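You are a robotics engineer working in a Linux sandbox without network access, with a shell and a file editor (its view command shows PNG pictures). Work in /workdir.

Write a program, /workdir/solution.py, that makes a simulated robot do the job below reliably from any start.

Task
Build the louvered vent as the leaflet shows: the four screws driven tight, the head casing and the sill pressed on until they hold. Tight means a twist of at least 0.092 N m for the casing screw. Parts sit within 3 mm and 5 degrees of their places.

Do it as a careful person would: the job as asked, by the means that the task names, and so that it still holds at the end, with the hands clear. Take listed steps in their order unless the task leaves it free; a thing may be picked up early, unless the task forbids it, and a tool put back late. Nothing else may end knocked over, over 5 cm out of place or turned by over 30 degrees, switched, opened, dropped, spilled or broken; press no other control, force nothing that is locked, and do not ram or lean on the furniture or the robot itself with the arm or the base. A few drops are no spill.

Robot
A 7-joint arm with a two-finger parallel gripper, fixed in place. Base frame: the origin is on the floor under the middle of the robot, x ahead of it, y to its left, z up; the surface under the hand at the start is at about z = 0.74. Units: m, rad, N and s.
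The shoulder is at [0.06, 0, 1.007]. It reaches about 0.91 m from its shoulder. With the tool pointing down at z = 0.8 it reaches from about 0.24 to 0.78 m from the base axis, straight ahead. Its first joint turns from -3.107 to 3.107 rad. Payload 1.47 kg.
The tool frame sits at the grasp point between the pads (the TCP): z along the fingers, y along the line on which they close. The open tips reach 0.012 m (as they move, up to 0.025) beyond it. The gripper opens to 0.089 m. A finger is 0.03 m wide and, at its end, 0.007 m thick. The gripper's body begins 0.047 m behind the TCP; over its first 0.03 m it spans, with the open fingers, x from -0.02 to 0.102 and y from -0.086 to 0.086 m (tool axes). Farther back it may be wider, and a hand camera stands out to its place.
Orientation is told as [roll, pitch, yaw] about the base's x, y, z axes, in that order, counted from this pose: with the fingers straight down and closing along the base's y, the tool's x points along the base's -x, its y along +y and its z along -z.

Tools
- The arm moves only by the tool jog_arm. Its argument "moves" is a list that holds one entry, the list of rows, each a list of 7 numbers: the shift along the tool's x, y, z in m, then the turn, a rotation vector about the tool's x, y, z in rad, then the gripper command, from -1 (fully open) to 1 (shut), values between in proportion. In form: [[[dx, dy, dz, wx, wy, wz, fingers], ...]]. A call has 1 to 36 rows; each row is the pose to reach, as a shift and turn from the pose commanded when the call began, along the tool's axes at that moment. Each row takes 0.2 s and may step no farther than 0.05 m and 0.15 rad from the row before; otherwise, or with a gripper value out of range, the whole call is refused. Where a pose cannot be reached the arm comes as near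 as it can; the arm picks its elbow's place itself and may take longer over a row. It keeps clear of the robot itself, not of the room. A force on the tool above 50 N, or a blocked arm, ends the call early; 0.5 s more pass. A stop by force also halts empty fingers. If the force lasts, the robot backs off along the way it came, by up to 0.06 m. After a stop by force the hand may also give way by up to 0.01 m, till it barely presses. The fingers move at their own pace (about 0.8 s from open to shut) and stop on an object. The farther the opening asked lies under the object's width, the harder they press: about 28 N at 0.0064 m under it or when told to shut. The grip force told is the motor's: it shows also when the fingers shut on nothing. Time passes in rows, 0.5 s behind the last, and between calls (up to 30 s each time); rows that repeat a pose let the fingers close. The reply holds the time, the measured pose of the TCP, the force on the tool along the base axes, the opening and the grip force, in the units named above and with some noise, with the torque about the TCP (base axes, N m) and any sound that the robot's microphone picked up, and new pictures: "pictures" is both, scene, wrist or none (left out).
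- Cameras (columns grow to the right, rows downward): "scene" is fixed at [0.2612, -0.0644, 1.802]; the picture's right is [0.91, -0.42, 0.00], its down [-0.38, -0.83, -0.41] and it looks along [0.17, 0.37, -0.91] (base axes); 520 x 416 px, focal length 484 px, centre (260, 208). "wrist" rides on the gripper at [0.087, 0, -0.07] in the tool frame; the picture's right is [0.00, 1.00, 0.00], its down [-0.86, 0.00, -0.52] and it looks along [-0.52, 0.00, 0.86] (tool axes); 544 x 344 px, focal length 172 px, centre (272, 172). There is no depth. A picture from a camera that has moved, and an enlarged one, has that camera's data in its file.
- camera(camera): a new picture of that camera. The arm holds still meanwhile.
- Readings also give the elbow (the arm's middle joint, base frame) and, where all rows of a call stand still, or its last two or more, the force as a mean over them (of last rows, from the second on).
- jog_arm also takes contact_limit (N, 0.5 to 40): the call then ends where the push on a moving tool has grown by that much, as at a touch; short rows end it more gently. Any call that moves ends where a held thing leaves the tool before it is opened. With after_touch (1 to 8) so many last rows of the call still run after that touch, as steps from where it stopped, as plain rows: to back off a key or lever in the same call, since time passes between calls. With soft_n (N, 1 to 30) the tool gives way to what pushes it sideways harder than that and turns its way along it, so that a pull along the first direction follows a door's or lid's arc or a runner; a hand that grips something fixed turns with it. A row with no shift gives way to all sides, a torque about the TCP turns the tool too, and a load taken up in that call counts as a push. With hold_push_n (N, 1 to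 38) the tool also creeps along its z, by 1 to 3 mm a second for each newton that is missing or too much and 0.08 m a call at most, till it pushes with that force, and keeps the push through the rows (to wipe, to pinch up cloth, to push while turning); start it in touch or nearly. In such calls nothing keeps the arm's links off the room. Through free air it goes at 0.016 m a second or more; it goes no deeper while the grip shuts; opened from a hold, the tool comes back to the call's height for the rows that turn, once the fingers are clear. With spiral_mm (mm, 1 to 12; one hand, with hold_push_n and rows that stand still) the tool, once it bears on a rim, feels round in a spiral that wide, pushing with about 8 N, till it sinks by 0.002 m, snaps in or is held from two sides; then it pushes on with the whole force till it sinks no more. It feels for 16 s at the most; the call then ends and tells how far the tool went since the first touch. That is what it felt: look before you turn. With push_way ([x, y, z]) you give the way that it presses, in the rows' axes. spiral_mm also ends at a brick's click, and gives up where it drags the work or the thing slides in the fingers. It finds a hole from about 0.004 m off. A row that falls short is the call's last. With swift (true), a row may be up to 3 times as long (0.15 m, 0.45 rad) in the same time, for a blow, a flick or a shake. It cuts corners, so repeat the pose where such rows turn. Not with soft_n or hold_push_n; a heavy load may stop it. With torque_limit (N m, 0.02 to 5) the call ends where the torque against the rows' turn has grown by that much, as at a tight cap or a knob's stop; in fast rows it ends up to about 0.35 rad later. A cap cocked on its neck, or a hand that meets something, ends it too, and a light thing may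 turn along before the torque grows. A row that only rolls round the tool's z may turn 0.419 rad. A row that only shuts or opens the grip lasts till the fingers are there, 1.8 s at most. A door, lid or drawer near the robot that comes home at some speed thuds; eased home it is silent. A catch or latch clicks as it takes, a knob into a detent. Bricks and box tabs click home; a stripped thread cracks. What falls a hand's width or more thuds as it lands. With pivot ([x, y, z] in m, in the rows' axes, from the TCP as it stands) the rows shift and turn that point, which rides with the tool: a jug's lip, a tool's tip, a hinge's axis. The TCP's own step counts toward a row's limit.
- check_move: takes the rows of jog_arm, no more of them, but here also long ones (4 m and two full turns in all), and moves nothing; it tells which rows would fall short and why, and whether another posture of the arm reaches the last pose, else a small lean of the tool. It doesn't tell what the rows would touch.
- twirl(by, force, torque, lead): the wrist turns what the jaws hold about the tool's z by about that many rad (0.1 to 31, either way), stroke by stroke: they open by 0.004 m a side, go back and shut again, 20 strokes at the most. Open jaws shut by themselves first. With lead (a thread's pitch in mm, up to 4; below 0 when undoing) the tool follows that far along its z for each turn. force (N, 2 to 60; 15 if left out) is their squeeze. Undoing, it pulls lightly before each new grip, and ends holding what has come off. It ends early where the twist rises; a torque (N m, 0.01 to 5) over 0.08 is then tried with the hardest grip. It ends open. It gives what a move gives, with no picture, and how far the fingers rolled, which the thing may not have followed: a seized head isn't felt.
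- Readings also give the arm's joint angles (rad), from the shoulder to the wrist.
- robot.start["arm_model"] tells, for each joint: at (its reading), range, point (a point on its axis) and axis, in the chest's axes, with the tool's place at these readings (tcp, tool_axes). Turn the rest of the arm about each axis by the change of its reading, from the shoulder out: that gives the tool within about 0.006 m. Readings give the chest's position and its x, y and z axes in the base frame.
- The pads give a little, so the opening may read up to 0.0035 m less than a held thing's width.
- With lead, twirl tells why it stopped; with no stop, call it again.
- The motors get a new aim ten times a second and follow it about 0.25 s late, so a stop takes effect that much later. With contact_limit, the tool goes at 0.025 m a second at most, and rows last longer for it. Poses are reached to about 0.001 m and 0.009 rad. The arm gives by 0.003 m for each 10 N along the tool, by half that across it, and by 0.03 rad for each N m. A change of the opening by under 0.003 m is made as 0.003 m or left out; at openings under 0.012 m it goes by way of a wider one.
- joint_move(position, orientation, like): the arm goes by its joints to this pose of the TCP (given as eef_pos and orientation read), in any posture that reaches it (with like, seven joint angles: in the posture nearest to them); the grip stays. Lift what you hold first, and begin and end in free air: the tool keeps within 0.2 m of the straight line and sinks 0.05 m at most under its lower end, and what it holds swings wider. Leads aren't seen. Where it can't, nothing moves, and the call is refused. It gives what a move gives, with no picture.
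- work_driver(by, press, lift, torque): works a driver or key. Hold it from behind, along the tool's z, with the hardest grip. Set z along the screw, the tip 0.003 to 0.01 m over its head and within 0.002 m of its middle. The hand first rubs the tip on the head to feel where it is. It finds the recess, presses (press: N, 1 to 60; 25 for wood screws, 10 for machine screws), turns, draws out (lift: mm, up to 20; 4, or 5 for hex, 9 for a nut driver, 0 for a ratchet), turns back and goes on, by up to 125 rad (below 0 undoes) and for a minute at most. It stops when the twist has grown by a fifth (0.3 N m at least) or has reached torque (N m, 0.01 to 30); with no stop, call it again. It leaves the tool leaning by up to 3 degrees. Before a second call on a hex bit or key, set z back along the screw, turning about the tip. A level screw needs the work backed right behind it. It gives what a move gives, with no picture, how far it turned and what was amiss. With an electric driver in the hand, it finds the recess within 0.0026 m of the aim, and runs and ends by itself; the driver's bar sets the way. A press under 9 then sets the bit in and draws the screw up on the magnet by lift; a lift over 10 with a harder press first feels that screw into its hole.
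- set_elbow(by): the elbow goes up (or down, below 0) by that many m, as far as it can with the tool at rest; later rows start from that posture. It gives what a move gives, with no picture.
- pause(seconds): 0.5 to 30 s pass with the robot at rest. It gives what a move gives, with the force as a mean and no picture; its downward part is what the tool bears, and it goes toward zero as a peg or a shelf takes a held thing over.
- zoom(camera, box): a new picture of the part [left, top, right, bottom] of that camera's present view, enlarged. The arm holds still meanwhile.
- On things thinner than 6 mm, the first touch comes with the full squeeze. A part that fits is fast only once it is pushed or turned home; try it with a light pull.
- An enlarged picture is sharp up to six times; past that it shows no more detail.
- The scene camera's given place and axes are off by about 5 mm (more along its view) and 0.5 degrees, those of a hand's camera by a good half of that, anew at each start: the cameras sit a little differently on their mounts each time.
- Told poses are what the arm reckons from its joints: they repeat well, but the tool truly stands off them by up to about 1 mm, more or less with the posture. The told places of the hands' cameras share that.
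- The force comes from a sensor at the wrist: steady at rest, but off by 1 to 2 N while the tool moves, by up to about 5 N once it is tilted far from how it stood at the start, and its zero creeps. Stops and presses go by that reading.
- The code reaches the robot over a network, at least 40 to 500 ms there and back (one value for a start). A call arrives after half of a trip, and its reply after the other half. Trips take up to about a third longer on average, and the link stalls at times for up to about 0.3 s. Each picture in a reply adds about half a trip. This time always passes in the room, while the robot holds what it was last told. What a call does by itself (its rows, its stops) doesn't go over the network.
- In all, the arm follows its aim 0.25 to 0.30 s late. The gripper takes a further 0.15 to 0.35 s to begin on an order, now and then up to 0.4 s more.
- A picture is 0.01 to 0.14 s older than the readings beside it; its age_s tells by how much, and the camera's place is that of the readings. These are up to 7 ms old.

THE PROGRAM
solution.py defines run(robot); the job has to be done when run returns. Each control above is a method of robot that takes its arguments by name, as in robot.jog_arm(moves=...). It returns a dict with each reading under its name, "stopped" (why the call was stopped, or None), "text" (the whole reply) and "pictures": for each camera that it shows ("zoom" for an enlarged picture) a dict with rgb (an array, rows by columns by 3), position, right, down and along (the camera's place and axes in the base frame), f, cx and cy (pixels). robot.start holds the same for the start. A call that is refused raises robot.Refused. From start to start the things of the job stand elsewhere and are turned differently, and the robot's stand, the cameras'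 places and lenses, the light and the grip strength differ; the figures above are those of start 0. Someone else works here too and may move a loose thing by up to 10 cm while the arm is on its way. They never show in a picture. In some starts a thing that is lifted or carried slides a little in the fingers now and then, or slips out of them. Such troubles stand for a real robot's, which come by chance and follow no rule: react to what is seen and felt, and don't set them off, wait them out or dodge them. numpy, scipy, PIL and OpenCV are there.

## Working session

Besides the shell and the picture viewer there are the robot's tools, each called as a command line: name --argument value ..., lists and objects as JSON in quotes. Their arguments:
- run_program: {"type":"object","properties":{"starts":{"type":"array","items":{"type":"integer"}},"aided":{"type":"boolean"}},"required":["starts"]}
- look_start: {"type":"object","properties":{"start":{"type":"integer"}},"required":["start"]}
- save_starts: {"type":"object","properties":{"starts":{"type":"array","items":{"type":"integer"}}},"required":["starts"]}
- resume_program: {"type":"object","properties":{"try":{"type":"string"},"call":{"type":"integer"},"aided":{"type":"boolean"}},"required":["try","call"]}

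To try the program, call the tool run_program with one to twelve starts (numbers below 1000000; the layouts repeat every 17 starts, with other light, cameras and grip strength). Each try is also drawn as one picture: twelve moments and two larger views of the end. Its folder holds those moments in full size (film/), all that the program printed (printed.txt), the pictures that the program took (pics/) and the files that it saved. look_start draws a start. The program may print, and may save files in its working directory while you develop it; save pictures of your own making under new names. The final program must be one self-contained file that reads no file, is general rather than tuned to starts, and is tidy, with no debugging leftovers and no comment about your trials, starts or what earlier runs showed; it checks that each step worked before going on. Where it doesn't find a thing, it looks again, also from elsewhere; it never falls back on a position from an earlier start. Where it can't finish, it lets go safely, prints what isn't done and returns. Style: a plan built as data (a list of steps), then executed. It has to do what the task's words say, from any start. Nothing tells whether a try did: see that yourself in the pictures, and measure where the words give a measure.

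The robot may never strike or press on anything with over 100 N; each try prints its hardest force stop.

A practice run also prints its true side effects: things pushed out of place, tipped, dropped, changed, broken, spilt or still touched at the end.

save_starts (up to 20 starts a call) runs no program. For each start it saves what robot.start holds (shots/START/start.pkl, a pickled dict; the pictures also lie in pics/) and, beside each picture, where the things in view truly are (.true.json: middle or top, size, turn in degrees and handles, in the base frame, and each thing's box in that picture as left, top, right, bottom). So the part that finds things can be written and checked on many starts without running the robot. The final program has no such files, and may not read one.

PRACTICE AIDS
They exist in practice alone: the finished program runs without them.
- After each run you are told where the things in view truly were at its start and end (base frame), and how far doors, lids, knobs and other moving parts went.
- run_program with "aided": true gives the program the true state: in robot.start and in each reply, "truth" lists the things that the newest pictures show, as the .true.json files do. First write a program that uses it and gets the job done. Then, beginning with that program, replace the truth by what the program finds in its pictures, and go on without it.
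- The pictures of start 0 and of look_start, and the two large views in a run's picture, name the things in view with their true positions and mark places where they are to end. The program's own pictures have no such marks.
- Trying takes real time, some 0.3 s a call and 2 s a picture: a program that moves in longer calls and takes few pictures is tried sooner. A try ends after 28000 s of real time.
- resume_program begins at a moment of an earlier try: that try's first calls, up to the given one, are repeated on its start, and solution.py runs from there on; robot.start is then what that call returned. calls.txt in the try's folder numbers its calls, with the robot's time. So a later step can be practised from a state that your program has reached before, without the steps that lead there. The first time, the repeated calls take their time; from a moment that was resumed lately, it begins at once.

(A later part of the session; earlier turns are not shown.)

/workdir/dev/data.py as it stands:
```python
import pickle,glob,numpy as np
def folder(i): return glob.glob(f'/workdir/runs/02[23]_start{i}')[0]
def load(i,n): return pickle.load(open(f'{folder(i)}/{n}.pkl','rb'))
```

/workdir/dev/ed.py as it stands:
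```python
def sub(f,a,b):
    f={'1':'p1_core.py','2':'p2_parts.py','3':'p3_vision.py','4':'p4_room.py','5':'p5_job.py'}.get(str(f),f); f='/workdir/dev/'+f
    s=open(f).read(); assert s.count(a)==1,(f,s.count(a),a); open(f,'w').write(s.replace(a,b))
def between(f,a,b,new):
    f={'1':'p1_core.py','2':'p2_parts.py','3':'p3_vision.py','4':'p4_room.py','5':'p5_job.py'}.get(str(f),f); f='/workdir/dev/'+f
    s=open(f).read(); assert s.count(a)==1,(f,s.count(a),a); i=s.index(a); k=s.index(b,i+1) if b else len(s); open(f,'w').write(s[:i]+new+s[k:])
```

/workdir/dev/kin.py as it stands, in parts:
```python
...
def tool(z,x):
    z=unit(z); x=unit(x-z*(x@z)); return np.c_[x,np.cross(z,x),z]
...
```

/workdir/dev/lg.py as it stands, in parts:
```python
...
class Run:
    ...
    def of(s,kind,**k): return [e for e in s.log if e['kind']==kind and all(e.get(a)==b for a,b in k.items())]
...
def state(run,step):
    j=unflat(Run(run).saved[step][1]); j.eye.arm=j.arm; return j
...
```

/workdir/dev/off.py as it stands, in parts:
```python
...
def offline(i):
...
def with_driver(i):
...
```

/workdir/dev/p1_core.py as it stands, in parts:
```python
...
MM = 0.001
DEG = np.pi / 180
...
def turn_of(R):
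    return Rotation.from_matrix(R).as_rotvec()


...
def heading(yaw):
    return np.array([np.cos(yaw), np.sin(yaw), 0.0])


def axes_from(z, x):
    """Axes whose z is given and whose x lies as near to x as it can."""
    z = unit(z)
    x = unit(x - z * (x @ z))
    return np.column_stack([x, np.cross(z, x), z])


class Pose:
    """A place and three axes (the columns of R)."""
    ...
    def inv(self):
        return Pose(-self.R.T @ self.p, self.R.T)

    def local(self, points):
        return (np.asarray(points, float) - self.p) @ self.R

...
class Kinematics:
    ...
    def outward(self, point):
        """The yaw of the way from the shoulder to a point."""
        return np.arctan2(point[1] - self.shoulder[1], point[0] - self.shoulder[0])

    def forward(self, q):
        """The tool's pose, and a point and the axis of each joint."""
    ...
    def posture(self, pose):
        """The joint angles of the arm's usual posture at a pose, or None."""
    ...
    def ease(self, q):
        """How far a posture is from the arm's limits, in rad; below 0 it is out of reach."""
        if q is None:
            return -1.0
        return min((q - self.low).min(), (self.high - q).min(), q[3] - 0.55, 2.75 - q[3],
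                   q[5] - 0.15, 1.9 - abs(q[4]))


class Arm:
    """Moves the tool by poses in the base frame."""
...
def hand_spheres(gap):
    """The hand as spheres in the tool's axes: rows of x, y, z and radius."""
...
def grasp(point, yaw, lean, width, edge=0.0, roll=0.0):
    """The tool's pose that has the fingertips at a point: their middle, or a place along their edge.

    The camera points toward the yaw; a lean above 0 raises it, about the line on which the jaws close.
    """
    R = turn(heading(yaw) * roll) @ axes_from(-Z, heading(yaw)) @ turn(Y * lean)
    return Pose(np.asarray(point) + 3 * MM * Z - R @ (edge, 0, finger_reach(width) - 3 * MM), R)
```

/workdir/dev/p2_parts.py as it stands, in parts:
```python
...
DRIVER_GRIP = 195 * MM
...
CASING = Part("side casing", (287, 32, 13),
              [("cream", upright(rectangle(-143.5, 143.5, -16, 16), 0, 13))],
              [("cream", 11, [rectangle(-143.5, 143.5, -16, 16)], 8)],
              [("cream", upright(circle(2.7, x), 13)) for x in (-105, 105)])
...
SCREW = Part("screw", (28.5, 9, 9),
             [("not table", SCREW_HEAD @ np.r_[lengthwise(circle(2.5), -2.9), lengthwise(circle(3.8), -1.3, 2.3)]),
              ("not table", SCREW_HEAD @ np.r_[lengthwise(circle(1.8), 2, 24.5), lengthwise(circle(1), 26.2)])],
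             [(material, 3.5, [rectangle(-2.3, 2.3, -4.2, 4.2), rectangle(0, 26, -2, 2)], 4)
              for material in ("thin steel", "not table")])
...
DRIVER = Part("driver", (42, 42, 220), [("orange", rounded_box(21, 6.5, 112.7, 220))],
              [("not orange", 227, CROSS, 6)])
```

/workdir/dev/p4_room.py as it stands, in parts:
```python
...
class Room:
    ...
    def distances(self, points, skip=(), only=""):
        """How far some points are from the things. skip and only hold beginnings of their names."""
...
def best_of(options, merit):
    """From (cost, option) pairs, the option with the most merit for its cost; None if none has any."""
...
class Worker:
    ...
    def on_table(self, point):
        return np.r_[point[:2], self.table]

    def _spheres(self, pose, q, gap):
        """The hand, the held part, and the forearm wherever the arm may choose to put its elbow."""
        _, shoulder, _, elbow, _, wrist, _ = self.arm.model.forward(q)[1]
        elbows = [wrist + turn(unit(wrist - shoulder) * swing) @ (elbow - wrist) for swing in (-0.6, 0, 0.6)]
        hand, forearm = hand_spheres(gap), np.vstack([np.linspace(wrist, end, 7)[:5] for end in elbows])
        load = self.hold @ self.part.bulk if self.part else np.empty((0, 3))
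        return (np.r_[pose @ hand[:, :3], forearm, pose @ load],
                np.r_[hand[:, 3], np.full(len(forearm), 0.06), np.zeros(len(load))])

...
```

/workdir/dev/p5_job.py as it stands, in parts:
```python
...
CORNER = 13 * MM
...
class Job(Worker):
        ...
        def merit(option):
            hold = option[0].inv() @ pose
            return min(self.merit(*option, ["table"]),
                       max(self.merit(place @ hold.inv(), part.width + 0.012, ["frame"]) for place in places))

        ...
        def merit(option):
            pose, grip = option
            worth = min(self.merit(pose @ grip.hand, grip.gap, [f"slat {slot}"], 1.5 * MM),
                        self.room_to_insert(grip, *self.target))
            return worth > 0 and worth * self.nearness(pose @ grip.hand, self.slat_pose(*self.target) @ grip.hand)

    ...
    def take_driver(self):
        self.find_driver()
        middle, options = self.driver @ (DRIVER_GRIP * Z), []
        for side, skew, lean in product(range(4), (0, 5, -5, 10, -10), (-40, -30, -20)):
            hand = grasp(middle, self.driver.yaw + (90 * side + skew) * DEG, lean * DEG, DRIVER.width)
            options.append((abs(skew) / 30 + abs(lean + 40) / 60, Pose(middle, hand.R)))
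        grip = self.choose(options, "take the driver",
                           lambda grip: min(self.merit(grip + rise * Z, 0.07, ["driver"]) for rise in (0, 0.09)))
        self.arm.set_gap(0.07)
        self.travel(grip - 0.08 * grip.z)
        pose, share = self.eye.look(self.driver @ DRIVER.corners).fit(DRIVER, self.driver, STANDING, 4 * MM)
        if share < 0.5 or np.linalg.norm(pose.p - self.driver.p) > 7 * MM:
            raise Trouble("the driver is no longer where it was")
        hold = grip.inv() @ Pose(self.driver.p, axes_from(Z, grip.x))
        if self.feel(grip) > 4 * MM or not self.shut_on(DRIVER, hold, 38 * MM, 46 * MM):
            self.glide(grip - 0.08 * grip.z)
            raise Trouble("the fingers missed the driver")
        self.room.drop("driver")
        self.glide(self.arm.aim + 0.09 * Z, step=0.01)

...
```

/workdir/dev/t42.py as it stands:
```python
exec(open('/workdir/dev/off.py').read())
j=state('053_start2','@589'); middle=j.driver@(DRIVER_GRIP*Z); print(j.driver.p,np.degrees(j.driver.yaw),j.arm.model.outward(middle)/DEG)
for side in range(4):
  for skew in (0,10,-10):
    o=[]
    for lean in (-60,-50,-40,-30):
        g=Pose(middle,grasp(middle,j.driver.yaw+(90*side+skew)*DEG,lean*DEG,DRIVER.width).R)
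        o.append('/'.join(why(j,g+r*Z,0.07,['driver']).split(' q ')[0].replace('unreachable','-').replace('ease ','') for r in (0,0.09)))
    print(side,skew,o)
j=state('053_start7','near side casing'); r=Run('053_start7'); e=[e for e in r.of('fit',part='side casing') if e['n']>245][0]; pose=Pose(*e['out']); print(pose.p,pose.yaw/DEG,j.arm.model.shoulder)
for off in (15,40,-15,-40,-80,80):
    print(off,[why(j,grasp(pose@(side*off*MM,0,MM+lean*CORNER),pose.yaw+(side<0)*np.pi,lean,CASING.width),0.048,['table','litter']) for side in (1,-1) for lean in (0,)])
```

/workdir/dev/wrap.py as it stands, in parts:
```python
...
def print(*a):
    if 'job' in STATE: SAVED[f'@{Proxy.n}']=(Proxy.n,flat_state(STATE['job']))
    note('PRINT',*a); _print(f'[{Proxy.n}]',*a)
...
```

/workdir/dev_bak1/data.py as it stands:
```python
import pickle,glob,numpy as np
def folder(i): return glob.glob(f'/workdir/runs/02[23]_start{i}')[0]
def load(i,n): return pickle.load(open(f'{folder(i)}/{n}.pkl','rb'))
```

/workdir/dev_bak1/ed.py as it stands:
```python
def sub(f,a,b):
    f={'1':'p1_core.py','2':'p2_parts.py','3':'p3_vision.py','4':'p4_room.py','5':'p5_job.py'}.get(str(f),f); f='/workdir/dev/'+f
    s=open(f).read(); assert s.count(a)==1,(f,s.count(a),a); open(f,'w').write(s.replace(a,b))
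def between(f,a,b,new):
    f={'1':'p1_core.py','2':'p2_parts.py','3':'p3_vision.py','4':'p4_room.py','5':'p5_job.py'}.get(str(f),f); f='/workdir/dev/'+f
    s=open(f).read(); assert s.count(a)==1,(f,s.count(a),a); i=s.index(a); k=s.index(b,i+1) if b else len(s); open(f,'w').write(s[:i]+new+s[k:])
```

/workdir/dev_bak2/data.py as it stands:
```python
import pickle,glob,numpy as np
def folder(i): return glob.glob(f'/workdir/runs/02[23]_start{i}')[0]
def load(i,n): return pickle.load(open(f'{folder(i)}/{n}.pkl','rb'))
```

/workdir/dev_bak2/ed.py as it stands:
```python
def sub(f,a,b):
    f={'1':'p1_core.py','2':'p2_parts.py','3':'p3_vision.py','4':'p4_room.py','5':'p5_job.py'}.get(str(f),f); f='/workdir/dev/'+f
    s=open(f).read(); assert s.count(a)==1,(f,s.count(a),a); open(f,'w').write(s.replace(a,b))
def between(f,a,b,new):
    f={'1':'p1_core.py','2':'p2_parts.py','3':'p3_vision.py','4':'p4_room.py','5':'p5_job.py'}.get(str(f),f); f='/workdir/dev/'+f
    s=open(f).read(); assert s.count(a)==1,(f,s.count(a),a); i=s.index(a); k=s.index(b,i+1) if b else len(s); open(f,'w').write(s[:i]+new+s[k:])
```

```bash
cd /workdir/dev && cat lg.py | head -60; cat sl.py; python3 - <<'E'
import pickle,glob
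s=pickle.load(open('/workdir/shots/0/start.pkl','rb')); print(s['arm_model']['range']); print(s.keys())
E
python3 t42.py
```

```text
import sys,glob,json,pickle,time; sys.path.insert(0,'/workdir/dev')
from u import *
for f in sorted(glob.glob('/workdir/dev/p[0-9]_*.py')): exec(open(f).read())
np.set_printoptions(precision=1,suppress=True,linewidth=200)
PARTS={v.name:v for v in list(globals().values()) if isinstance(v,Part)}
class Run:
    def __init__(s,name):
        s.d=sorted(glob.glob(f'/workdir/runs/{name}*'),key=len)[0]; s.log,s.saved=pickle.load(open(s.d+'/log.pkl','rb'))
        fs=sorted([f for f in glob.glob(s.d+'/pics/*.png') if not f.split('/')[-1].startswith('000')],key=lambda f:int(f.split('/')[-1].split('_')[0]))
        vs=[e for e in s.log if e['kind']=='view']; s.file=dict(zip([e['n'] for e in vs],fs[len(fs)-len(vs):])); s.views={e['n']:e for e in vs}
    def view(s,n):
        e=s.views[n]; f=s.file[n]; P=json.load(open(f[:-3]+'json')); P['rgb']=np.array(Image.open(f).convert('RGB'))
        return View(P,Pose(*e['told']).inv()@Pose(*e['cam']),e['table'],e['hand'])
    def of(s,kind,**k): return [e for e in s.log if e['kind']==kind and all(e.get(a)==b for a,b in k.items())]
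    def truth(s,n,name): return [t for t in s.views[n]['truth'] or [] if name in t['name']]
    def pic(s,n):
        v=s.view(n); im=v.rgb.copy()
        for e in s.log:
            if e['n']!=n: continue
            if e['kind']=='fit':
                draw(v,PARTS[e['part']],Pose(*e['out']),im); cv2.putText(im,'%.2f'%e['share'],(4,34),0,0.5,(255,255,0),1)
            if e['kind']=='hole' and e['pixel'] is not None: cv2.drawMarker(im,tuple(np.int32(e['pixel']+0.5)),(255,0,255),0,7)
            if e['kind']=='search':
                for a,p in e['found']:
                    q=np.int32(v.project(Pose(*p)@(e['faces'][0][1]*MM*Z))); cv2.circle(im,tuple(q),9,(255,0,255),1); cv2.putText(im,'%.2f'%a,tuple(q+8),0,0.4,(255,255,0),1)
        cv2.putText(im,f"{n} {s.views[n]['step']}",(4,16),0,0.5,(255,255,0),1)
        return im
def draw(v,part,pose,im=None,col=(255,0,255)):
    im=v.rgb.copy() if im is None else im
    for m,p,n in v._outline(part,pose):
        for q in v.project(pose@p): cv2.circle(im,(int(round(q[0])),int(round(q[1]))),0,col,-1)
    return im
if __name__=='__main__' and len(sys.argv)>2:
    import os
    ims=[]
    for a in sys.argv[2:]:
        if '_' in a: r=Run(a)
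        elif '-' in a: lo,hi=map(int,a.split('-')); ims+=[r.pic(n) for n in r.views if lo<=n<=hi]
        else: ims.append(r.pic(int(a)))
    sheet(ims,'/workdir/pics/a.png',int(sys.argv[1]),float(os.environ.get('S',1)))
def unflat(o):
    if isinstance(o,list): return [unflat(v) for v in o]
    if isinstance(o,tuple):
        if o[0]=='#part': return globals()[o[1]]
        if o[0]=='#robot': return None
        if o[0]=='#dd': return defaultdict(list,{unflat(k):unflat(v) for k,v in o[1]})
        if o[0]=='#dict': return {unflat(k):unflat(v) for k,v in o[1]}
        if o[0]=='#tuple': return tuple(unflat(v) for v in o[1])
        x=object.__new__(globals()[o[1]]); x.__dict__.update({k:unflat(v) for k,v in o[2].items()}); return x
    return o
def state(run,step):
    j=unflat(Run(run).saved[step][1]); j.eye.arm=j.arm; return j
def why(j,pose,gap,skip=()):
    q=j.arm.model.posture(pose)
    if q is None: return 'unreachable'
    pts,rad=j._spheres(pose,q,gap); names=[n for n in j.room.things if not n.startswith(tuple(skip))]
    c={n:j.room.clearance(pts,rad,[m for m in j.room.things if not n.startswith(m)]) for n in names}
    n=min(c,key=c.get); return f'ease {j.arm.model.ease(q):.2f} {n} {c[n]*1000:.0f} q {q}'
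import sys,re,glob,numpy as np
for d in sorted(glob.glob(f'/workdir/runs/{sys.argv[1]}*')):
    ref=None; out=[]; n=0
    for l in open(d+'/log.txt'):
        m=re.match(r'\[(\d+)\] +TRUTH (\w+) (.*) d\(tool\) \[(.*)\] tilt (\d+) exp (\d+) dyaw (\S+) gap (\S+)',l)
        if m:
            v=np.array(m[4].split(),float)
            if m[2]=='shut': ref=v; n+=1; y0=int(m[7]); g0=m[8]
            elif ref is not None and (np.abs((v-ref)[[0,2]]).max()>2 or (abs(int(m[7]))>1 and m[3]!='screw')):
                out.append(f'[{m[1]}] {m[3]} {np.round(v-ref,1)} tilt {m[5]}/{m[6]} dyaw {m[7]} gap {g0}>{m[8]}'); ref=v
        if 'slipped' in l: out.append(l.strip())
    print(d[-7:],n,'carries'); [print('   ',o) for o in out]
[[-3.05433, 3.05433], [-2.02458, 2.05949], [-3.05433, 3.05433], [-0.05236, 3.15905], [-3.05433, 3.05433], [-1.65806, 3.10669], [-3.05433, 3.05433]]
dict_keys(['stopped', 'text', 't', 'eef_pos', 'orientation', 'force', 'moment', 'finger_gap', 'finger_force', 'joint angles', 'elbow', 'chest position', 'chest axes', 'pictures', 'arm_model'])
[0.9 0.3 0.7] 65.4872455854914 19.83072780743425
0 0 ['-/-', '-/-', '-/-', '-/-']
0 10 ['-/-', '-/-', '-/-', '-/-']
0 -10 ['-/-', '-/-', '-/-', '-/-']
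1 0 ['0.12 leaflet 25/-', '-/-', '-/-', '-/-']
1 10 ['0.39 leaflet 28/0.30 leaflet 62', '0.24 leaflet 33/-0.09 leaflet 66', '-/-', '-/-']
1 -10 ['-/-', '-/-', '-/-', '-/-']
2 0 ['0.05 hand driver 14/-', '-/-', '-/-', '-/-']
2 10 ['-/-', '-/-', '-/-', '-/-']
2 -10 ['0.37 hand driver 15/0.27 hand driver 77', '0.20 hand driver 15/-', '-/-', '-/-']
3 0 ['-/-', '-/-', '-/-', '-/-']
3 10 ['-/-', '-/-', '-/-', '-/-']
3 -10 ['-/-', '-/-', '-/-', '-/-']
[0.3 0.2 0.7] 135.47532637856668 [ 0.1 -0.   1. ]
15 ['ease -0.13 robot -7 q [ 0.6 -0.1  0.   2.9 -0.   0.4 -1.7]', 'ease -0.11 robot 4 q [ 0.5 -0.1  0.   2.9 -0.   0.4  1.3]']
40 ['ease -0.14 robot -12 q [ 0.7 -0.1  0.   2.9 -0.   0.4 -1.6]', 'ease -0.09 robot 8 q [ 0.5 -0.1  0.   2.8 -0.   0.4  1.2]']
-15 ['ease -0.11 robot 4 q [ 0.5 -0.1  0.   2.9 -0.   0.4 -1.8]', 'ease -0.13 robot -7 q [ 0.6 -0.1  0.   2.9 -0.   0.4  1.4]']
-40 ['ease -0.09 robot 8 q [ 0.5 -0.1  0.   2.8 -0.   0.4 -1.9]', 'ease -0.14 robot -12 q [ 0.7 -0.1  0.   2.9 -0.   0.4  1.5]']
-80 ['ease -0.04 robot 22 q [ 0.3 -0.   0.   2.8 -0.   0.4 -2. ]', 'ease -0.14 robot -9 q [ 0.9 -0.1  0.   2.9 -0.   0.4  1.6]']
80 ['ease -0.14 robot -9 q [ 0.9 -0.1  0.   2.9 -0.   0.4 -1.5]', 'ease -0.04 robot 23 q [ 0.3 -0.   0.   2.8 -0.   0.4  1.1]']
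```

```bash
cd /workdir/dev && cat > t43.py <<'E'
exec(open('/workdir/dev/off.py').read())
np.set_printoptions(precision=3,suppress=True,linewidth=200)
j=state('053_start7','near side casing'); r=Run('053_start7'); e=[e for e in r.of('fit',part='side casing') if e['n']>245][0]; pose=Pose(*e['out']); print(pose.p,pose.yaw/DEG,j.arm.model.shoulder)
g=grasp(pose@(15*MM,0,MM),pose.yaw,0,CASING.width); q=j.arm.model.posture(g); pts,rad=j._spheres(g,q,0.048)
d=j.room.distances(pts,only='robot')-rad
for k in np.argsort(d)[:5]: print(k,len(pts),pts[k],rad[k],d[k])
print(j.arm.model.forward(q)[1])
for i in range(17):
    j=offline(i); s=j.arm.model.shoulder
    print(i,'frame %.2f'%np.linalg.norm((j.frame.p-s)[:2]),[(t['name'][:9],round(np.linalg.norm((t['centre']-s)[:2]),2)) for t in j.T if any(k in t['name'] for k in ('casing','sill','electric'))])
E
python3 t43.py; ls /workdir/runs/053_start7/ /workdir/runs/053_start7/film | head -30
```

```text
[0.305 0.163 0.74 ] 135.47532637856668 [ 0.06  -0.     1.007]
98 111 [0.148 0.135 1.092] 0.06 -0.007189621907635564
99 111 [0.105 0.138 1.132] 0.06 0.004362967841203935
103 111 [0.181 0.09  1.109] 0.06 0.01659919804623805
97 111 [0.19  0.132 1.052] 0.06 0.02643018297468004
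104 111 [0.155 0.07  1.158] 0.06 0.029804931021585962
[[ 0.06  -0.     1.007]
 [ 0.06  -0.     1.007]
 [ 0.035 -0.019  1.298]
 [ 0.077  0.012  1.304]
 [ 0.233  0.129  1.012]
 [ 0.233  0.129  1.012]
 [ 0.294  0.174  0.915]]
0 frame 0.61 [('side casi', np.float64(0.38)), ('side casi', np.float64(0.48)), ('head casi', np.float64(0.54)), ('dark sill', np.float64(0.56)), ('casing sc', np.float64(0.4)), ('casing sc', np.float64(0.52)), ('casing sc', np.float64(0.59))]
1 frame 0.57 [('side casi', np.float64(0.35)), ('side casi', np.float64(0.43)), ('head casi', np.float64(0.46)), ('dark sill', np.float64(0.73)), ('casing sc', np.float64(0.57)), ('casing sc', np.float64(0.54)), ('casing sc', np.float64(0.5)), ('casing sc', np.float64(0.33)), ('electric ', np.float64(0.63))]
2 frame 0.62 [('side casi', np.float64(0.39)), ('side casi', np.float64(0.45)), ('head casi', np.float64(0.67)), ('dark sill', np.float64(0.69)), ('casing sc', np.float64(0.57)), ('casing sc', np.float64(0.82)), ('casing sc', np.float64(0.58)), ('electric ', np.float64(0.84))]
3 frame 0.57 [('side casi', np.float64(0.34)), ('side casi', np.float64(0.43)), ('head casi', np.float64(0.54)), ('dark sill', np.float64(0.64)), ('casing sc', np.float64(0.67)), ('casing sc', np.float64(0.82)), ('casing sc', np.float64(0.75)), ('casing sc', np.float64(0.65))]
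4 frame 0.52 [('side casi', np.float64(0.3)), ('side casi', np.float64(0.39)), ('head casi', np.float64(0.48)), ('dark sill', np.float64(0.57)), ('casing sc', np.float64(0.64)), ('casing sc', np.float64(0.67)), ('electric ', np.float64(0.64)), ('casing sc', np.float64(0.49)), ('casing sc', np.float64(0.81))]
5 frame 0.57 [('side casi', np.float64(0.34)), ('side casi', np.float64(0.41)), ('head casi', np.float64(0.54)), ('dark sill', np.float64(0.64)), ('casing sc', np.float64(0.64)), ('casing sc', np.float64(0.64)), ('casing sc', np.float64(0.56)), ('electric ', np.float64(0.76)), ('casing sc', np.float64(0.51))]
6 frame 0.56 [('side casi', np.float64(0.36)), ('side casi', np.float64(0.41)), ('head casi', np.float64(0.5)), ('dark sill', np.float64(0.51)), ('casing sc', np.float64(0.68)), ('casing sc', np.float64(0.57)), ('casing sc', np.float64(0.61)), ('casing sc', np.float64(0.69)), ('electric ', np.float64(0.71))]
7 frame 0.52 [('side casi', np.float64(0.3)), ('side casi', np.float64(0.38)), ('head casi', np.float64(0.5)), ('dark sill', np.float64(0.6)), ('casing sc', np.float64(0.71)), ('casing sc', np.float64(0.44)), ('casing sc', np.float64(0.42)), ('electric ', np.float64(0.75)), ('casing sc', np.float64(0.46))]
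8 frame 0.57 [('side casi', np.float64(0.41)), ('side casi', np.float64(0.43)), ('head casi', np.float64(0.46)), ('dark sill', np.float64(0.41)), ('casing sc', np.float64(0.69)), ('casing sc', np.float64(0.46)), ('casing sc', np.float64(0.35)), ('electric ', np.float64(0.72)), ('casing sc', np.float64(0.59))]
9 frame 0.52 [('side casi', np.float64(0.31)), ('side casi', np.float64(0.37)), ('head casi', np.float64(0.55)), ('dark sill', np.float64(0.61)), ('casing sc', np.float64(0.76)), ('casing sc', np.float64(0.67)), ('casing sc', np.float64(0.42)), ('casing sc', np.float64(0.48)), ('electric ', np.float64(0.7))]
10 frame 0.56 [('side casi', np.float64(0.35)), ('side casi', np.float64(0.42)), ('head casi', np.float64(0.51)), ('dark sill', np.float64(0.57)), ('casing sc', np.float64(0.66)), ('electric ', np.float64(0.74)), ('casing sc', np.float64(0.61)), ('casing sc', np.float64(0.48)), ('casing sc', np.float64(0.69))]
11 frame 0.52 [('side casi', np.float64(0.3)), ('side casi', np.float64(0.38)), ('head casi', np.float64(0.54)), ('dark sill', np.float64(0.61)), ('casing sc', np.float64(0.75)), ('electric ', np.float64(0.75)), ('casing sc', np.float64(0.47)), ('casing sc', np.float64(0.59)), ('casing sc', np.float64(0.67))]
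12 frame 0.52 [('side casi', np.float64(0.29)), ('side casi', np.float64(0.41)), ('head casi', np.float64(0.53)), ('dark sill', np.float64(0.58)), ('casing sc', np.float64(0.69)), ('casing sc', np.float64(0.58)), ('casing sc', np.float64(0.56)), ('casing sc', np.float64(0.35)), ('electric ', np.float64(0.66))]
13 frame 0.51 [('side casi', np.float64(0.28)), ('side casi', np.float64(0.39)), ('head casi', np.float64(0.45)), ('dark sill', np.float64(0.49)), ('electric ', np.float64(0.63)), ('casing sc', np.float64(0.4)), ('casing sc', np.float64(0.58)), ('casing sc', np.float64(0.58)), ('casing sc', np.float64(0.44))]
14 frame 0.67 [('side casi', np.float64(0.45)), ('side casi', np.float64(0.54)), ('head casi', np.float64(0.63)), ('dark sill', np.float64(0.71)), ('casing sc', np.float64(0.81)), ('casing sc', np.float64(0.6)), ('casing sc', np.float64(0.66))]
15 frame 0.46 [('side casi', np.float64(0.23)), ('side casi', np.float64(0.34)), ('head casi', np.float64(0.47)), ('dark sill', np.float64(0.54)), ('casing sc', np.float64(0.61)), ('electric ', np.float64(0.66)), ('casing sc', np.float64(0.55)), ('casing sc', np.float64(0.62)), ('casing sc', np.float64(0.68))]
16 frame 0.61 [('side casi', np.float64(0.39)), ('side casi', np.float64(0.48)), ('head casi', np.float64(0.55)), ('dark sill', np.float64(0.59)), ('casing sc', np.float64(0.66)), ('casing sc', np.float64(0.53)), ('casing sc', np.float64(0.64)), ('casing sc', np.float64(0.44)), ('electric ', np.float64(0.8))]
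/workdir/runs/053_start7/:
calls.txt
film
film.png
log.pkl
log.txt
pics
printed.txt
solution.py

/workdir/runs/053_start7/film:
00_0s.png
01_25s.png
02_55s.png
03_72s.png
04_96s.png
05_123s.png
06_168s.png
07_218s.png
08_272s.png
09_329s.png
10_408s.png
11_489s.png
```

```bash
cd /workdir && ls shots/15 shots/15/pics; python3 - <<'E'
from PIL import Image
import glob
a=Image.open(glob.glob('/workdir/shots/15/pics/*scene.png')[0]); a.resize((1040,832)).save('/workdir/pics/a.png')
E
```

```text
shots/15:
pics
start.pkl

shots/15/pics:
000_scene.json
000_scene.png
000_scene.true.json
000_wrist.json
000_wrist.png
000_wrist.true.json
```

View /workdir/pics/a.png

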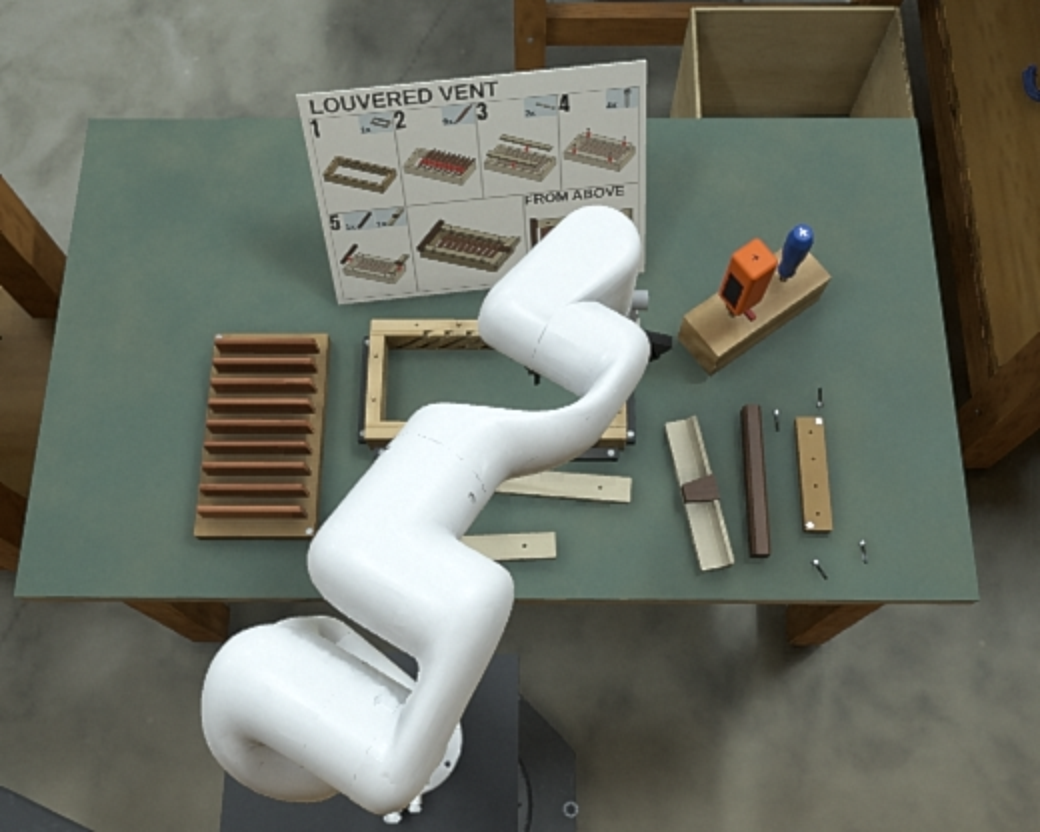

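```bash
cd /workdir/dev && cat > /tmp/tail.py <<'E'

def run(robot):
    np.set_printoptions(precision=2,suppress=True,linewidth=200)
    arm=Arm(robot); m=arm.model; yaw=m.outward(arm.tool.p)
    print(m.shoulder,yaw)
    for side in (np.pi/2,0):
      for r in (0.30,0.26,0.23,0.20,0.17):
        goal=Pose(np.r_[m.shoulder[:2],0.765]+r*heading(yaw),axes_from(-Z,heading(yaw+side)))
        mid=Pose(goal.p+0.1*Z,goal.R)
        rows=[]
        for p in (mid,goal):
            s=arm.aim.inv()@p; rows.append([*map(float,s.p),*map(float,turn_of(s.R)),-1.0])
        t=robot.check_move(moves=[rows])['text']
        print(round(side,1),r,m.posture(goal),t[:170].replace('\n',' | '))
E
cat p1_core.py /tmp/tail.py > ../solution.py
```

```text
(no output)
```

run_program --starts '[15]' --aided true

```text
start 15: the program ran to its end; ended at 2 s after 10 calls; force stops 0; side effects: none; picture: runs/054_start15/film.png
truly, at the start (base frame, m): louver slat middle [0.328, 0.2, 0.774], turned 0.0 degrees; louver slat middle [0.356, 0.2, 0.774], turned 0.0 degrees; louver slat middle [0.384, 0.2, 0.774], turned 0.0 degrees; louver slat middle [0.412, 0.2, 0.774], turned 0.0 degrees; louver slat middle [0.44, 0.2, 0.774], turned 0.0 degrees; louver slat middle [0.468, 0.2, 0.774], turned 0.0 degrees; louver slat middle [0.496, 0.2, 0.774], turned 0.0 degrees; louver slat middle [0.524, 0.2, 0.774], turned 0.0 degrees; louver slat middle [0.552, 0.2, 0.774], turned 0.0 degrees; side casing middle [0.289, -0.032, 0.746], turned -87.0 degrees; side casing middle [0.379, -0.128, 0.746], turned -95.0 degrees; head casing middle [0.363, -0.357, 0.755], turned -79.0 degrees; dark sill middle [0.38, -0.43, 0.753], turned -90.0 degrees; casing screw middle [0.267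, -0.505, 0.743], turned 129.0 degrees; casing screw middle [0.289, -0.561, 0.743], turned -105.0 degrees; casing screw middle [0.463, -0.465, 0.743], turned -110.0 degrees
truly, at the end (base frame, m): louver slat middle [0.328, 0.2, 0.774], turned 0.0 degrees; louver slat middle [0.356, 0.2, 0.774], turned 0.0 degrees; louver slat middle [0.384, 0.2, 0.774], turned 0.0 degrees; louver slat middle [0.412, 0.2, 0.774], turned 0.0 degrees; louver slat middle [0.44, 0.2, 0.774], turned 0.0 degrees; louver slat middle [0.468, 0.2, 0.774], turned 0.0 degrees; louver slat middle [0.496, 0.2, 0.774], turned 0.0 degrees; louver slat middle [0.524, 0.2, 0.774], turned 0.0 degrees; louver slat middle [0.552, 0.2, 0.774], turned 0.0 degrees; side casing middle [0.289, -0.032, 0.746], turned -87.0 degrees; side casing middle [0.379, -0.128, 0.746], turned -95.0 degrees; head casing middle [0.363, -0.357, 0.755], turned -79.0 degrees; dark sill middle [0.38, -0.43, 0.753], turned -90.0 degrees; casing screw middle [0.267, -0.505, 0.743], turned 129.0 degrees; casing screw middle [0.289, -0.561, 0.743], turned -105.0 degrees; casing screw middle [0.463, -0.465, 0.743], turned -110.0 degrees
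[0.06 0.   1.01] -0.5073833776160429
1.6 0.3 [-0.51 -0.08  0.    2.86 -0.    0.37 -1.57] would fall short: row 1, 2 (row 1: joint 2, 7 at its end (1 is at the shoulder); short by 0.05 m and 0.524 rad; another posture of the arm reaches the last pose)
1.6 0.26 [-0.51 -0.21  0.    2.99 -0.    0.36 -1.57] would fall short: row 1, 2 (row 1: joint 2, 7 at its end (1 is at the shoulder); short by 0.053 m and 0.489 rad; another posture of the arm reaches the last pose)
1.6 0.23 [-0.51 -0.33  0.    3.09 -0.    0.38 -1.57] would fall short: row 1, 2 (row 1: joint 2, 7 at its end (1 is at the shoulder); short by 0.054 m and 0.454 rad; another posture of the arm reaches the last pose)
1.6 0.2 [-0.51 -0.48  0.    3.19 -0.    0.43 -1.57] would fall short: row 1, 2 (row 1: joint 2, 7 at its end (1 is at the shoulder); short by 0.058 m and 0.454 rad; another posture of the arm reaches the last pose)
1.6 0.17 [-0.51 -0.71  0.    3.3  -0.    0.55 -1.57] would fall short: row 1, 2 (row 1: joint 2, 7 at its end (1 is at the shoulder); short by 0.062 m and 0.436 rad; another posture of the arm reaches the last pose)
0 0.3 [-0.51 -0.08  0.    2.86 -0.    0.37 -0.  ] every row is in reach
0 0.26 [-0.51 -0.21  0.    2.99 -0.    0.36 -0.  ] every row is in reach
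0 0.23 [-0.51 -0.33  0.    3.09 -0.    0.38 -0.  ] every row is in reach
0 0.2 [-0.51 -0.48  0.    3.19 -0.    0.43 -0.  ] every row is in reach
0 0.17 [-0.51 -0.71  0.    3.3  -0.    0.55 -0.  ] would fall short: row 2 (row 2: joint 2, 4 at its end (1 is at the shoulder); short by 0.011 m and 0.0 rad; another posture of the arm reaches the last pose)
```

```bash
cd /workdir/dev && cat > e_.py <<'E'
from ed import *
sub(1,"""        return min((q - self.low).min(), (self.high - q).min(), q[3] - 0.55, 2.75 - q[3],
                   q[5] - 0.15, 1.9 - abs(q[4]))""","""        return min((q - self.low).min(), (self.high - q).min(), q[3] - 0.55, (self.high[3] - q[3]) / 2,
                   q[5] - 0.15, 1.9 - abs(q[4]))""")
sub(4,"""        load = self.hold @ self.part.bulk if self.part else np.empty((0, 3))
""","""        forearm = forearm[np.linalg.norm((forearm - shoulder)[:, :2], axis=1) > 0.2]
        load = self.hold @ self.part.bulk if self.part else np.empty((0, 3))
""")
sub(4,"and the forearm wherever the arm may choose to put its elbow.","and the outer forearm wherever the arm may choose to put its elbow.")
sub(5,"(0, 5, -5, 10, -10), (-40, -30, -20)):","(0, 5, -5, 10, -10, 15, -15), (-40, -30, -20, -50, -60)):")
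E
python3 e_.py && cat > t44.py <<'E'
exec(open('/workdir/dev/off.py').read())
for i in range(17):
    j=with_driver(i)
    middle, options = j.driver @ (DRIVER_GRIP * Z), []
    for side, skew, lean in product(range(4), (0, 5, -5, 10, -10,15,-15), (-40, -30, -20,-50,-60)):
        hand = grasp(middle, j.driver.yaw + (90 * side + skew) * DEG, lean * DEG, DRIVER.width)
        options.append((abs(skew) / 30 + abs(lean + 40) / 60, (Pose(middle, hand.R),side,skew,lean)))
    m=lambda o: min(j.merit(o[0] + rise * Z, 0.07, ["driver"]) for rise in (0, 0.09))
    o=best_of(options,m); print(i,'%.2f'%np.linalg.norm((middle-j.arm.model.shoulder)[:2]),o and (o[1:],round(m(o),2)))
E
python3 t44.py; python3 - <<'E'
from PIL import Image
import glob
a=Image.open(glob.glob('/workdir/shots/4/pics/*scene.png')[0]); a.resize((1040,832)).save('/workdir/pics/a.png')
E
```

```text
0 0.74 ((2, 0, -40), 1.0)
1 0.63 ((2, 0, -40), 1.0)
2 0.84 ((2, 15, -60), 1.0)
3 0.71 ((2, 0, -40), 1.0)
4 0.64 ((2, 0, -40), 1.0)
5 0.77 ((3, 0, -40), 1.0)
6 0.71 ((2, 0, -40), 1.0)
7 0.75 ((2, 0, -40), 1.0)
8 0.72 ((3, -5, -30), 1.0)
9 0.70 ((2, 0, -40), 1.0)
10 0.74 ((3, 10, -30), np.float64(0.93))
11 0.75 ((2, 0, -40), 1.0)
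12 0.66 ((2, 0, -40), 1.0)
13 0.63 ((2, 0, -40), 1.0)
14 0.77 ((3, 0, -40), 1.0)
15 0.67 ((3, 0, -40), 1.0)
16 0.80 ((3, -10, -40), np.float64(0.85))
```

View /workdir/pics/a.png

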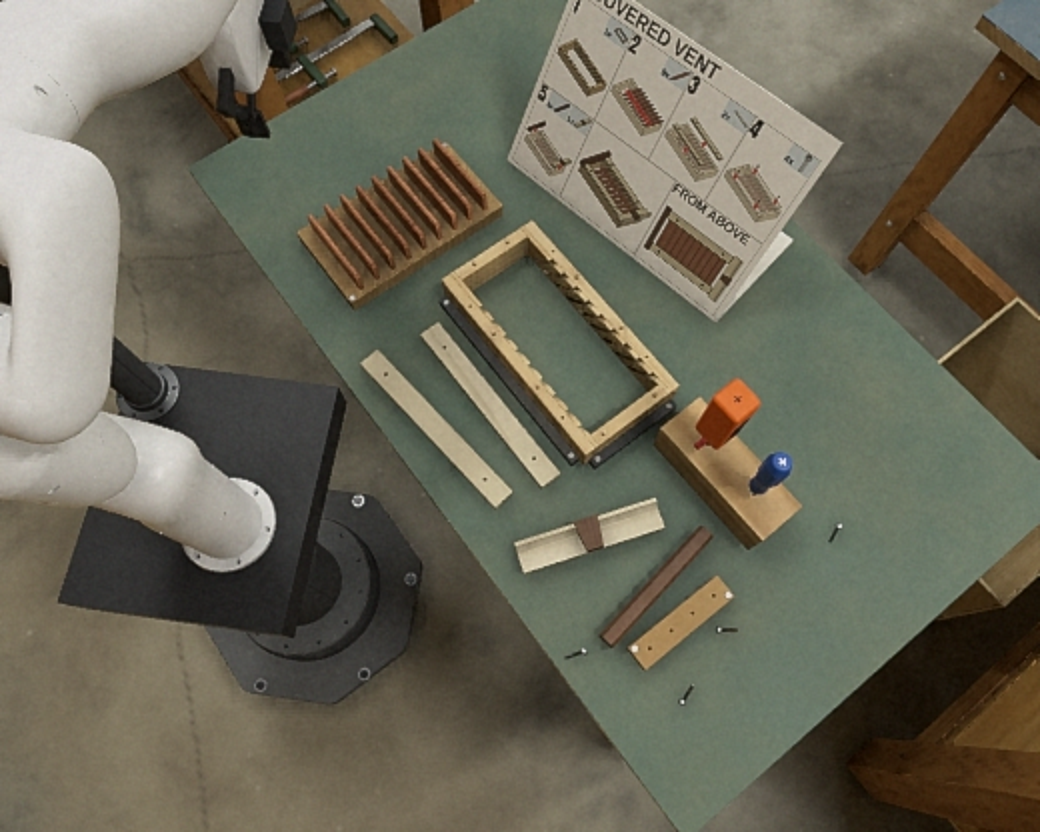

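```bash
cd /workdir/dev && cat > t45.py <<'E'
exec(open('/workdir/dev/off.py').read())
def scr(j):
    out=[]
    for t in j.T:
        if 'screw' in t['name'] and 'driver' not in t['name']:
            yaw=np.radians(t['yaw']); out.append(t)
    return out
j=with_driver(4); t=max(scr(j),key=lambda t:np.linalg.norm(t['centre']-j.arm.model.shoulder)); print(t, j.frame.yaw/DEG, j.arm.model.outward(t['centre'])/DEG)
p=j.on_table(t['centre']); out=j.arm.model.outward(p)
print('lean',list(range(15,70,5)))
for az in range(-70,71,10):
  for way in (0,180):
    row=[]
    for lean in range(15,70,5):
        l=lean if way==0 else -lean
        g=grasp(p,out+(az+way)*DEG,l*DEG,SCREW.width,-CORNER*np.sign(l))
        q=j.arm.model.posture(g)
        row.append('  . ' if q is None else '%4.1f'%max(-.9,j.merit(g,0.03,['table','litter'])))
    if any(r.strip() not in('.','-0.9') for r in row): print('%4d %3d'%(az,way),' '.join(row))
E
python3 t45.py
```

```text
{'name': 'casing screw', 'centre': [0.865, 0.097, 0.743], 'size': [0.009, 0.009, 0.028], 'yaw': -46.0, 'tilt': 84, 'foot_top_z': [0.736, 0.75]} -45.00000000000001 6.877848730070446
lean [15, 20, 25, 30, 35, 40, 45, 50, 55, 60, 65]
  10   0   .    .  -0.7 -0.8 -0.9 -0.9 -0.9 -0.9 -0.9 -0.9 -0.9
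  20   0   .    .  -0.9 -0.3 -0.9 -0.9 -0.9 -0.9 -0.9 -0.9 -0.9
  30   0   .    .    .  -0.6 -0.8 -0.9 -0.9 -0.9 -0.9 -0.9 -0.9
  30 180   .    .    .  -0.7 -0.8 -0.9 -0.9 -0.9 -0.9 -0.9 -0.9
  50   0   .    .    .    .    .    .  -0.9 -0.9 -0.9 -0.8 -0.7
  50 180   .    .    .    .    .    .  -0.9 -0.9 -0.9 -0.8 -0.7
```

```bash
cd /workdir/dev && cat >> t45.py <<'E'
print(j.frame.local(p)*1000,j.frame.local(j.driver.p)*1000,j.frame.local(j.room.things['hand driver'][0].p)*1000,j.frame.local(j.arm.model.shoulder)*1000)
for az,way,lean in ((20,0,30),(30,0,30),(30,0,35),(10,0,25),(10,0,30),(-30,0,30),(-30,0,35),(-40,0,40),(40,0,40),(-20,0,30),(50,0,60)):
    g=grasp(p,out+(az+way)*DEG,lean*DEG,SCREW.width,-CORNER); q=j.arm.model.posture(g)
    if q is None: print(az,lean,'none'); continue
    pts,rad=j._spheres(g,q,0.03); d=j.room.distances(pts,['table','litter'])-rad; k=d.argmin()
    print(az,lean,why(j,g,0.03,['table','litter']),k,len(hand_spheres(0.03)),g.local(pts[k])*1000,rad[k]*1000)
best=[]
for az,lean,roll in product(range(-90,91,10),range(-60,61,10),(-30,-20,-10,0,10,20,30)):
    for way in (0,180):
        g=grasp(p,out+(az+way)*DEG,lean*DEG,SCREW.width,-CORNER*np.sign(lean),roll*DEG)
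        m=j.merit(g,0.02,['table','litter'])
        if m>0: best.append((round(m,2),az+way,lean,roll,np.round(j.frame.R.T@g.z,2).tolist()))
for b in sorted(best)[::-1][:14]: print(b)
E
python3 t45.py | tail -27
```

```text
  50 180   .    .    .    .    .    .  -0.9 -0.9 -0.9 -0.8 -0.7
[442.9 124.9   0. ] [254.2  49.3   7. ] [335.2  50.7   0. ] [ -57.8 -513.   267.2]
20 30 ease 0.30 stand -3 q [ 0.1  1.2  0.   0.9  0.3  0.6 -0.6] 81 96 [-14. -38. -59.] 14.0
30 30 ease 0.16 stand -6 q [ 0.1  1.3  0.   0.7  0.4  0.7 -0.8] 81 96 [-14. -38. -59.] 14.0
30 35 ease 0.34 stand -8 q [ 0.1  1.2  0.   0.9  0.6  0.6 -1. ] 81 96 [-14. -38. -59.] 14.0
10 25 ease 0.11 hand driver -7 q [ 0.1  1.3  0.   0.7  0.1  0.7 -0.3] 96 96 [ -73.3  -19.7 -246.9] 60.0
10 30 ease 0.35 hand driver -8 q [ 0.1  1.2  0.   0.9  0.2  0.5 -0.3] 44 96 [  -0.   -0. -247.] 65.0
-30 30 ease 0.16 hand driver -30 q [ 0.2  1.3  0.   0.7 -0.4  0.7  0.8] 96 96 [ -50.5   56.6 -246.9] 60.0
-30 35 ease 0.34 hand driver -35 q [ 0.2  1.2  0.   0.9 -0.6  0.6  1. ] 43 96 [   0.   -0. -190.] 50.0
-40 40 ease 0.28 driver -46 q [ 0.2  1.3  0.   0.8 -0.8  0.7  1.3] 96 96 [ -18.    73.7 -246.9] 60.0
40 40 ease 0.28 stand -14 q [ 0.   1.3  0.   0.8  0.8  0.7 -1.3] 73 96 [ -7.  -56.8 -45. ] 12.0
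-20 30 ease 0.30 hand driver -39 q [ 0.2  1.2  0.   0.9 -0.3  0.6  0.6] 43 96 [   0.    0. -190.] 50.0
50 60 ease 0.24 stand -8 q [-0.1  1.3  0.   0.8  1.3  0.9 -1.9] 77 96 [  7.  -56.8 -45. ] 12.0
(np.float64(0.97), -50, 10, 30, [0.16, 0.5, -0.85])
(np.float64(0.95), 10, 40, 30, [-0.03, 0.75, -0.66])
(np.float64(0.86), 0, 30, 20, [0.08, 0.58, -0.81])
(np.float64(0.85), -60, 0, 30, [0.07, 0.49, -0.87])
(np.float64(0.7), -20, 20, 30, [0.04, 0.58, -0.81])
(np.float64(0.62), 0, 30, 30, [-0.03, 0.66, -0.75])
(np.float64(0.56), -40, 10, 30, [0.07, 0.52, -0.85])
(np.float64(0.42), -20, 20, 20, [0.12, 0.45, -0.88])
(np.float64(0.4), 10, 30, 10, [0.1, 0.51, -0.85])
(np.float64(0.37), 0, 30, 10, [0.19, 0.49, -0.85])
(np.float64(0.37), -30, 20, 20, [0.2, 0.43, -0.88])
(np.float64(0.33), 210, -60, -30, [-0.13, 0.89, -0.43])
(np.float64(0.33), 30, 60, 30, [-0.13, 0.89, -0.43])
(np.float64(0.31), -30, 20, 30, [0.14, 0.56, -0.81])
```

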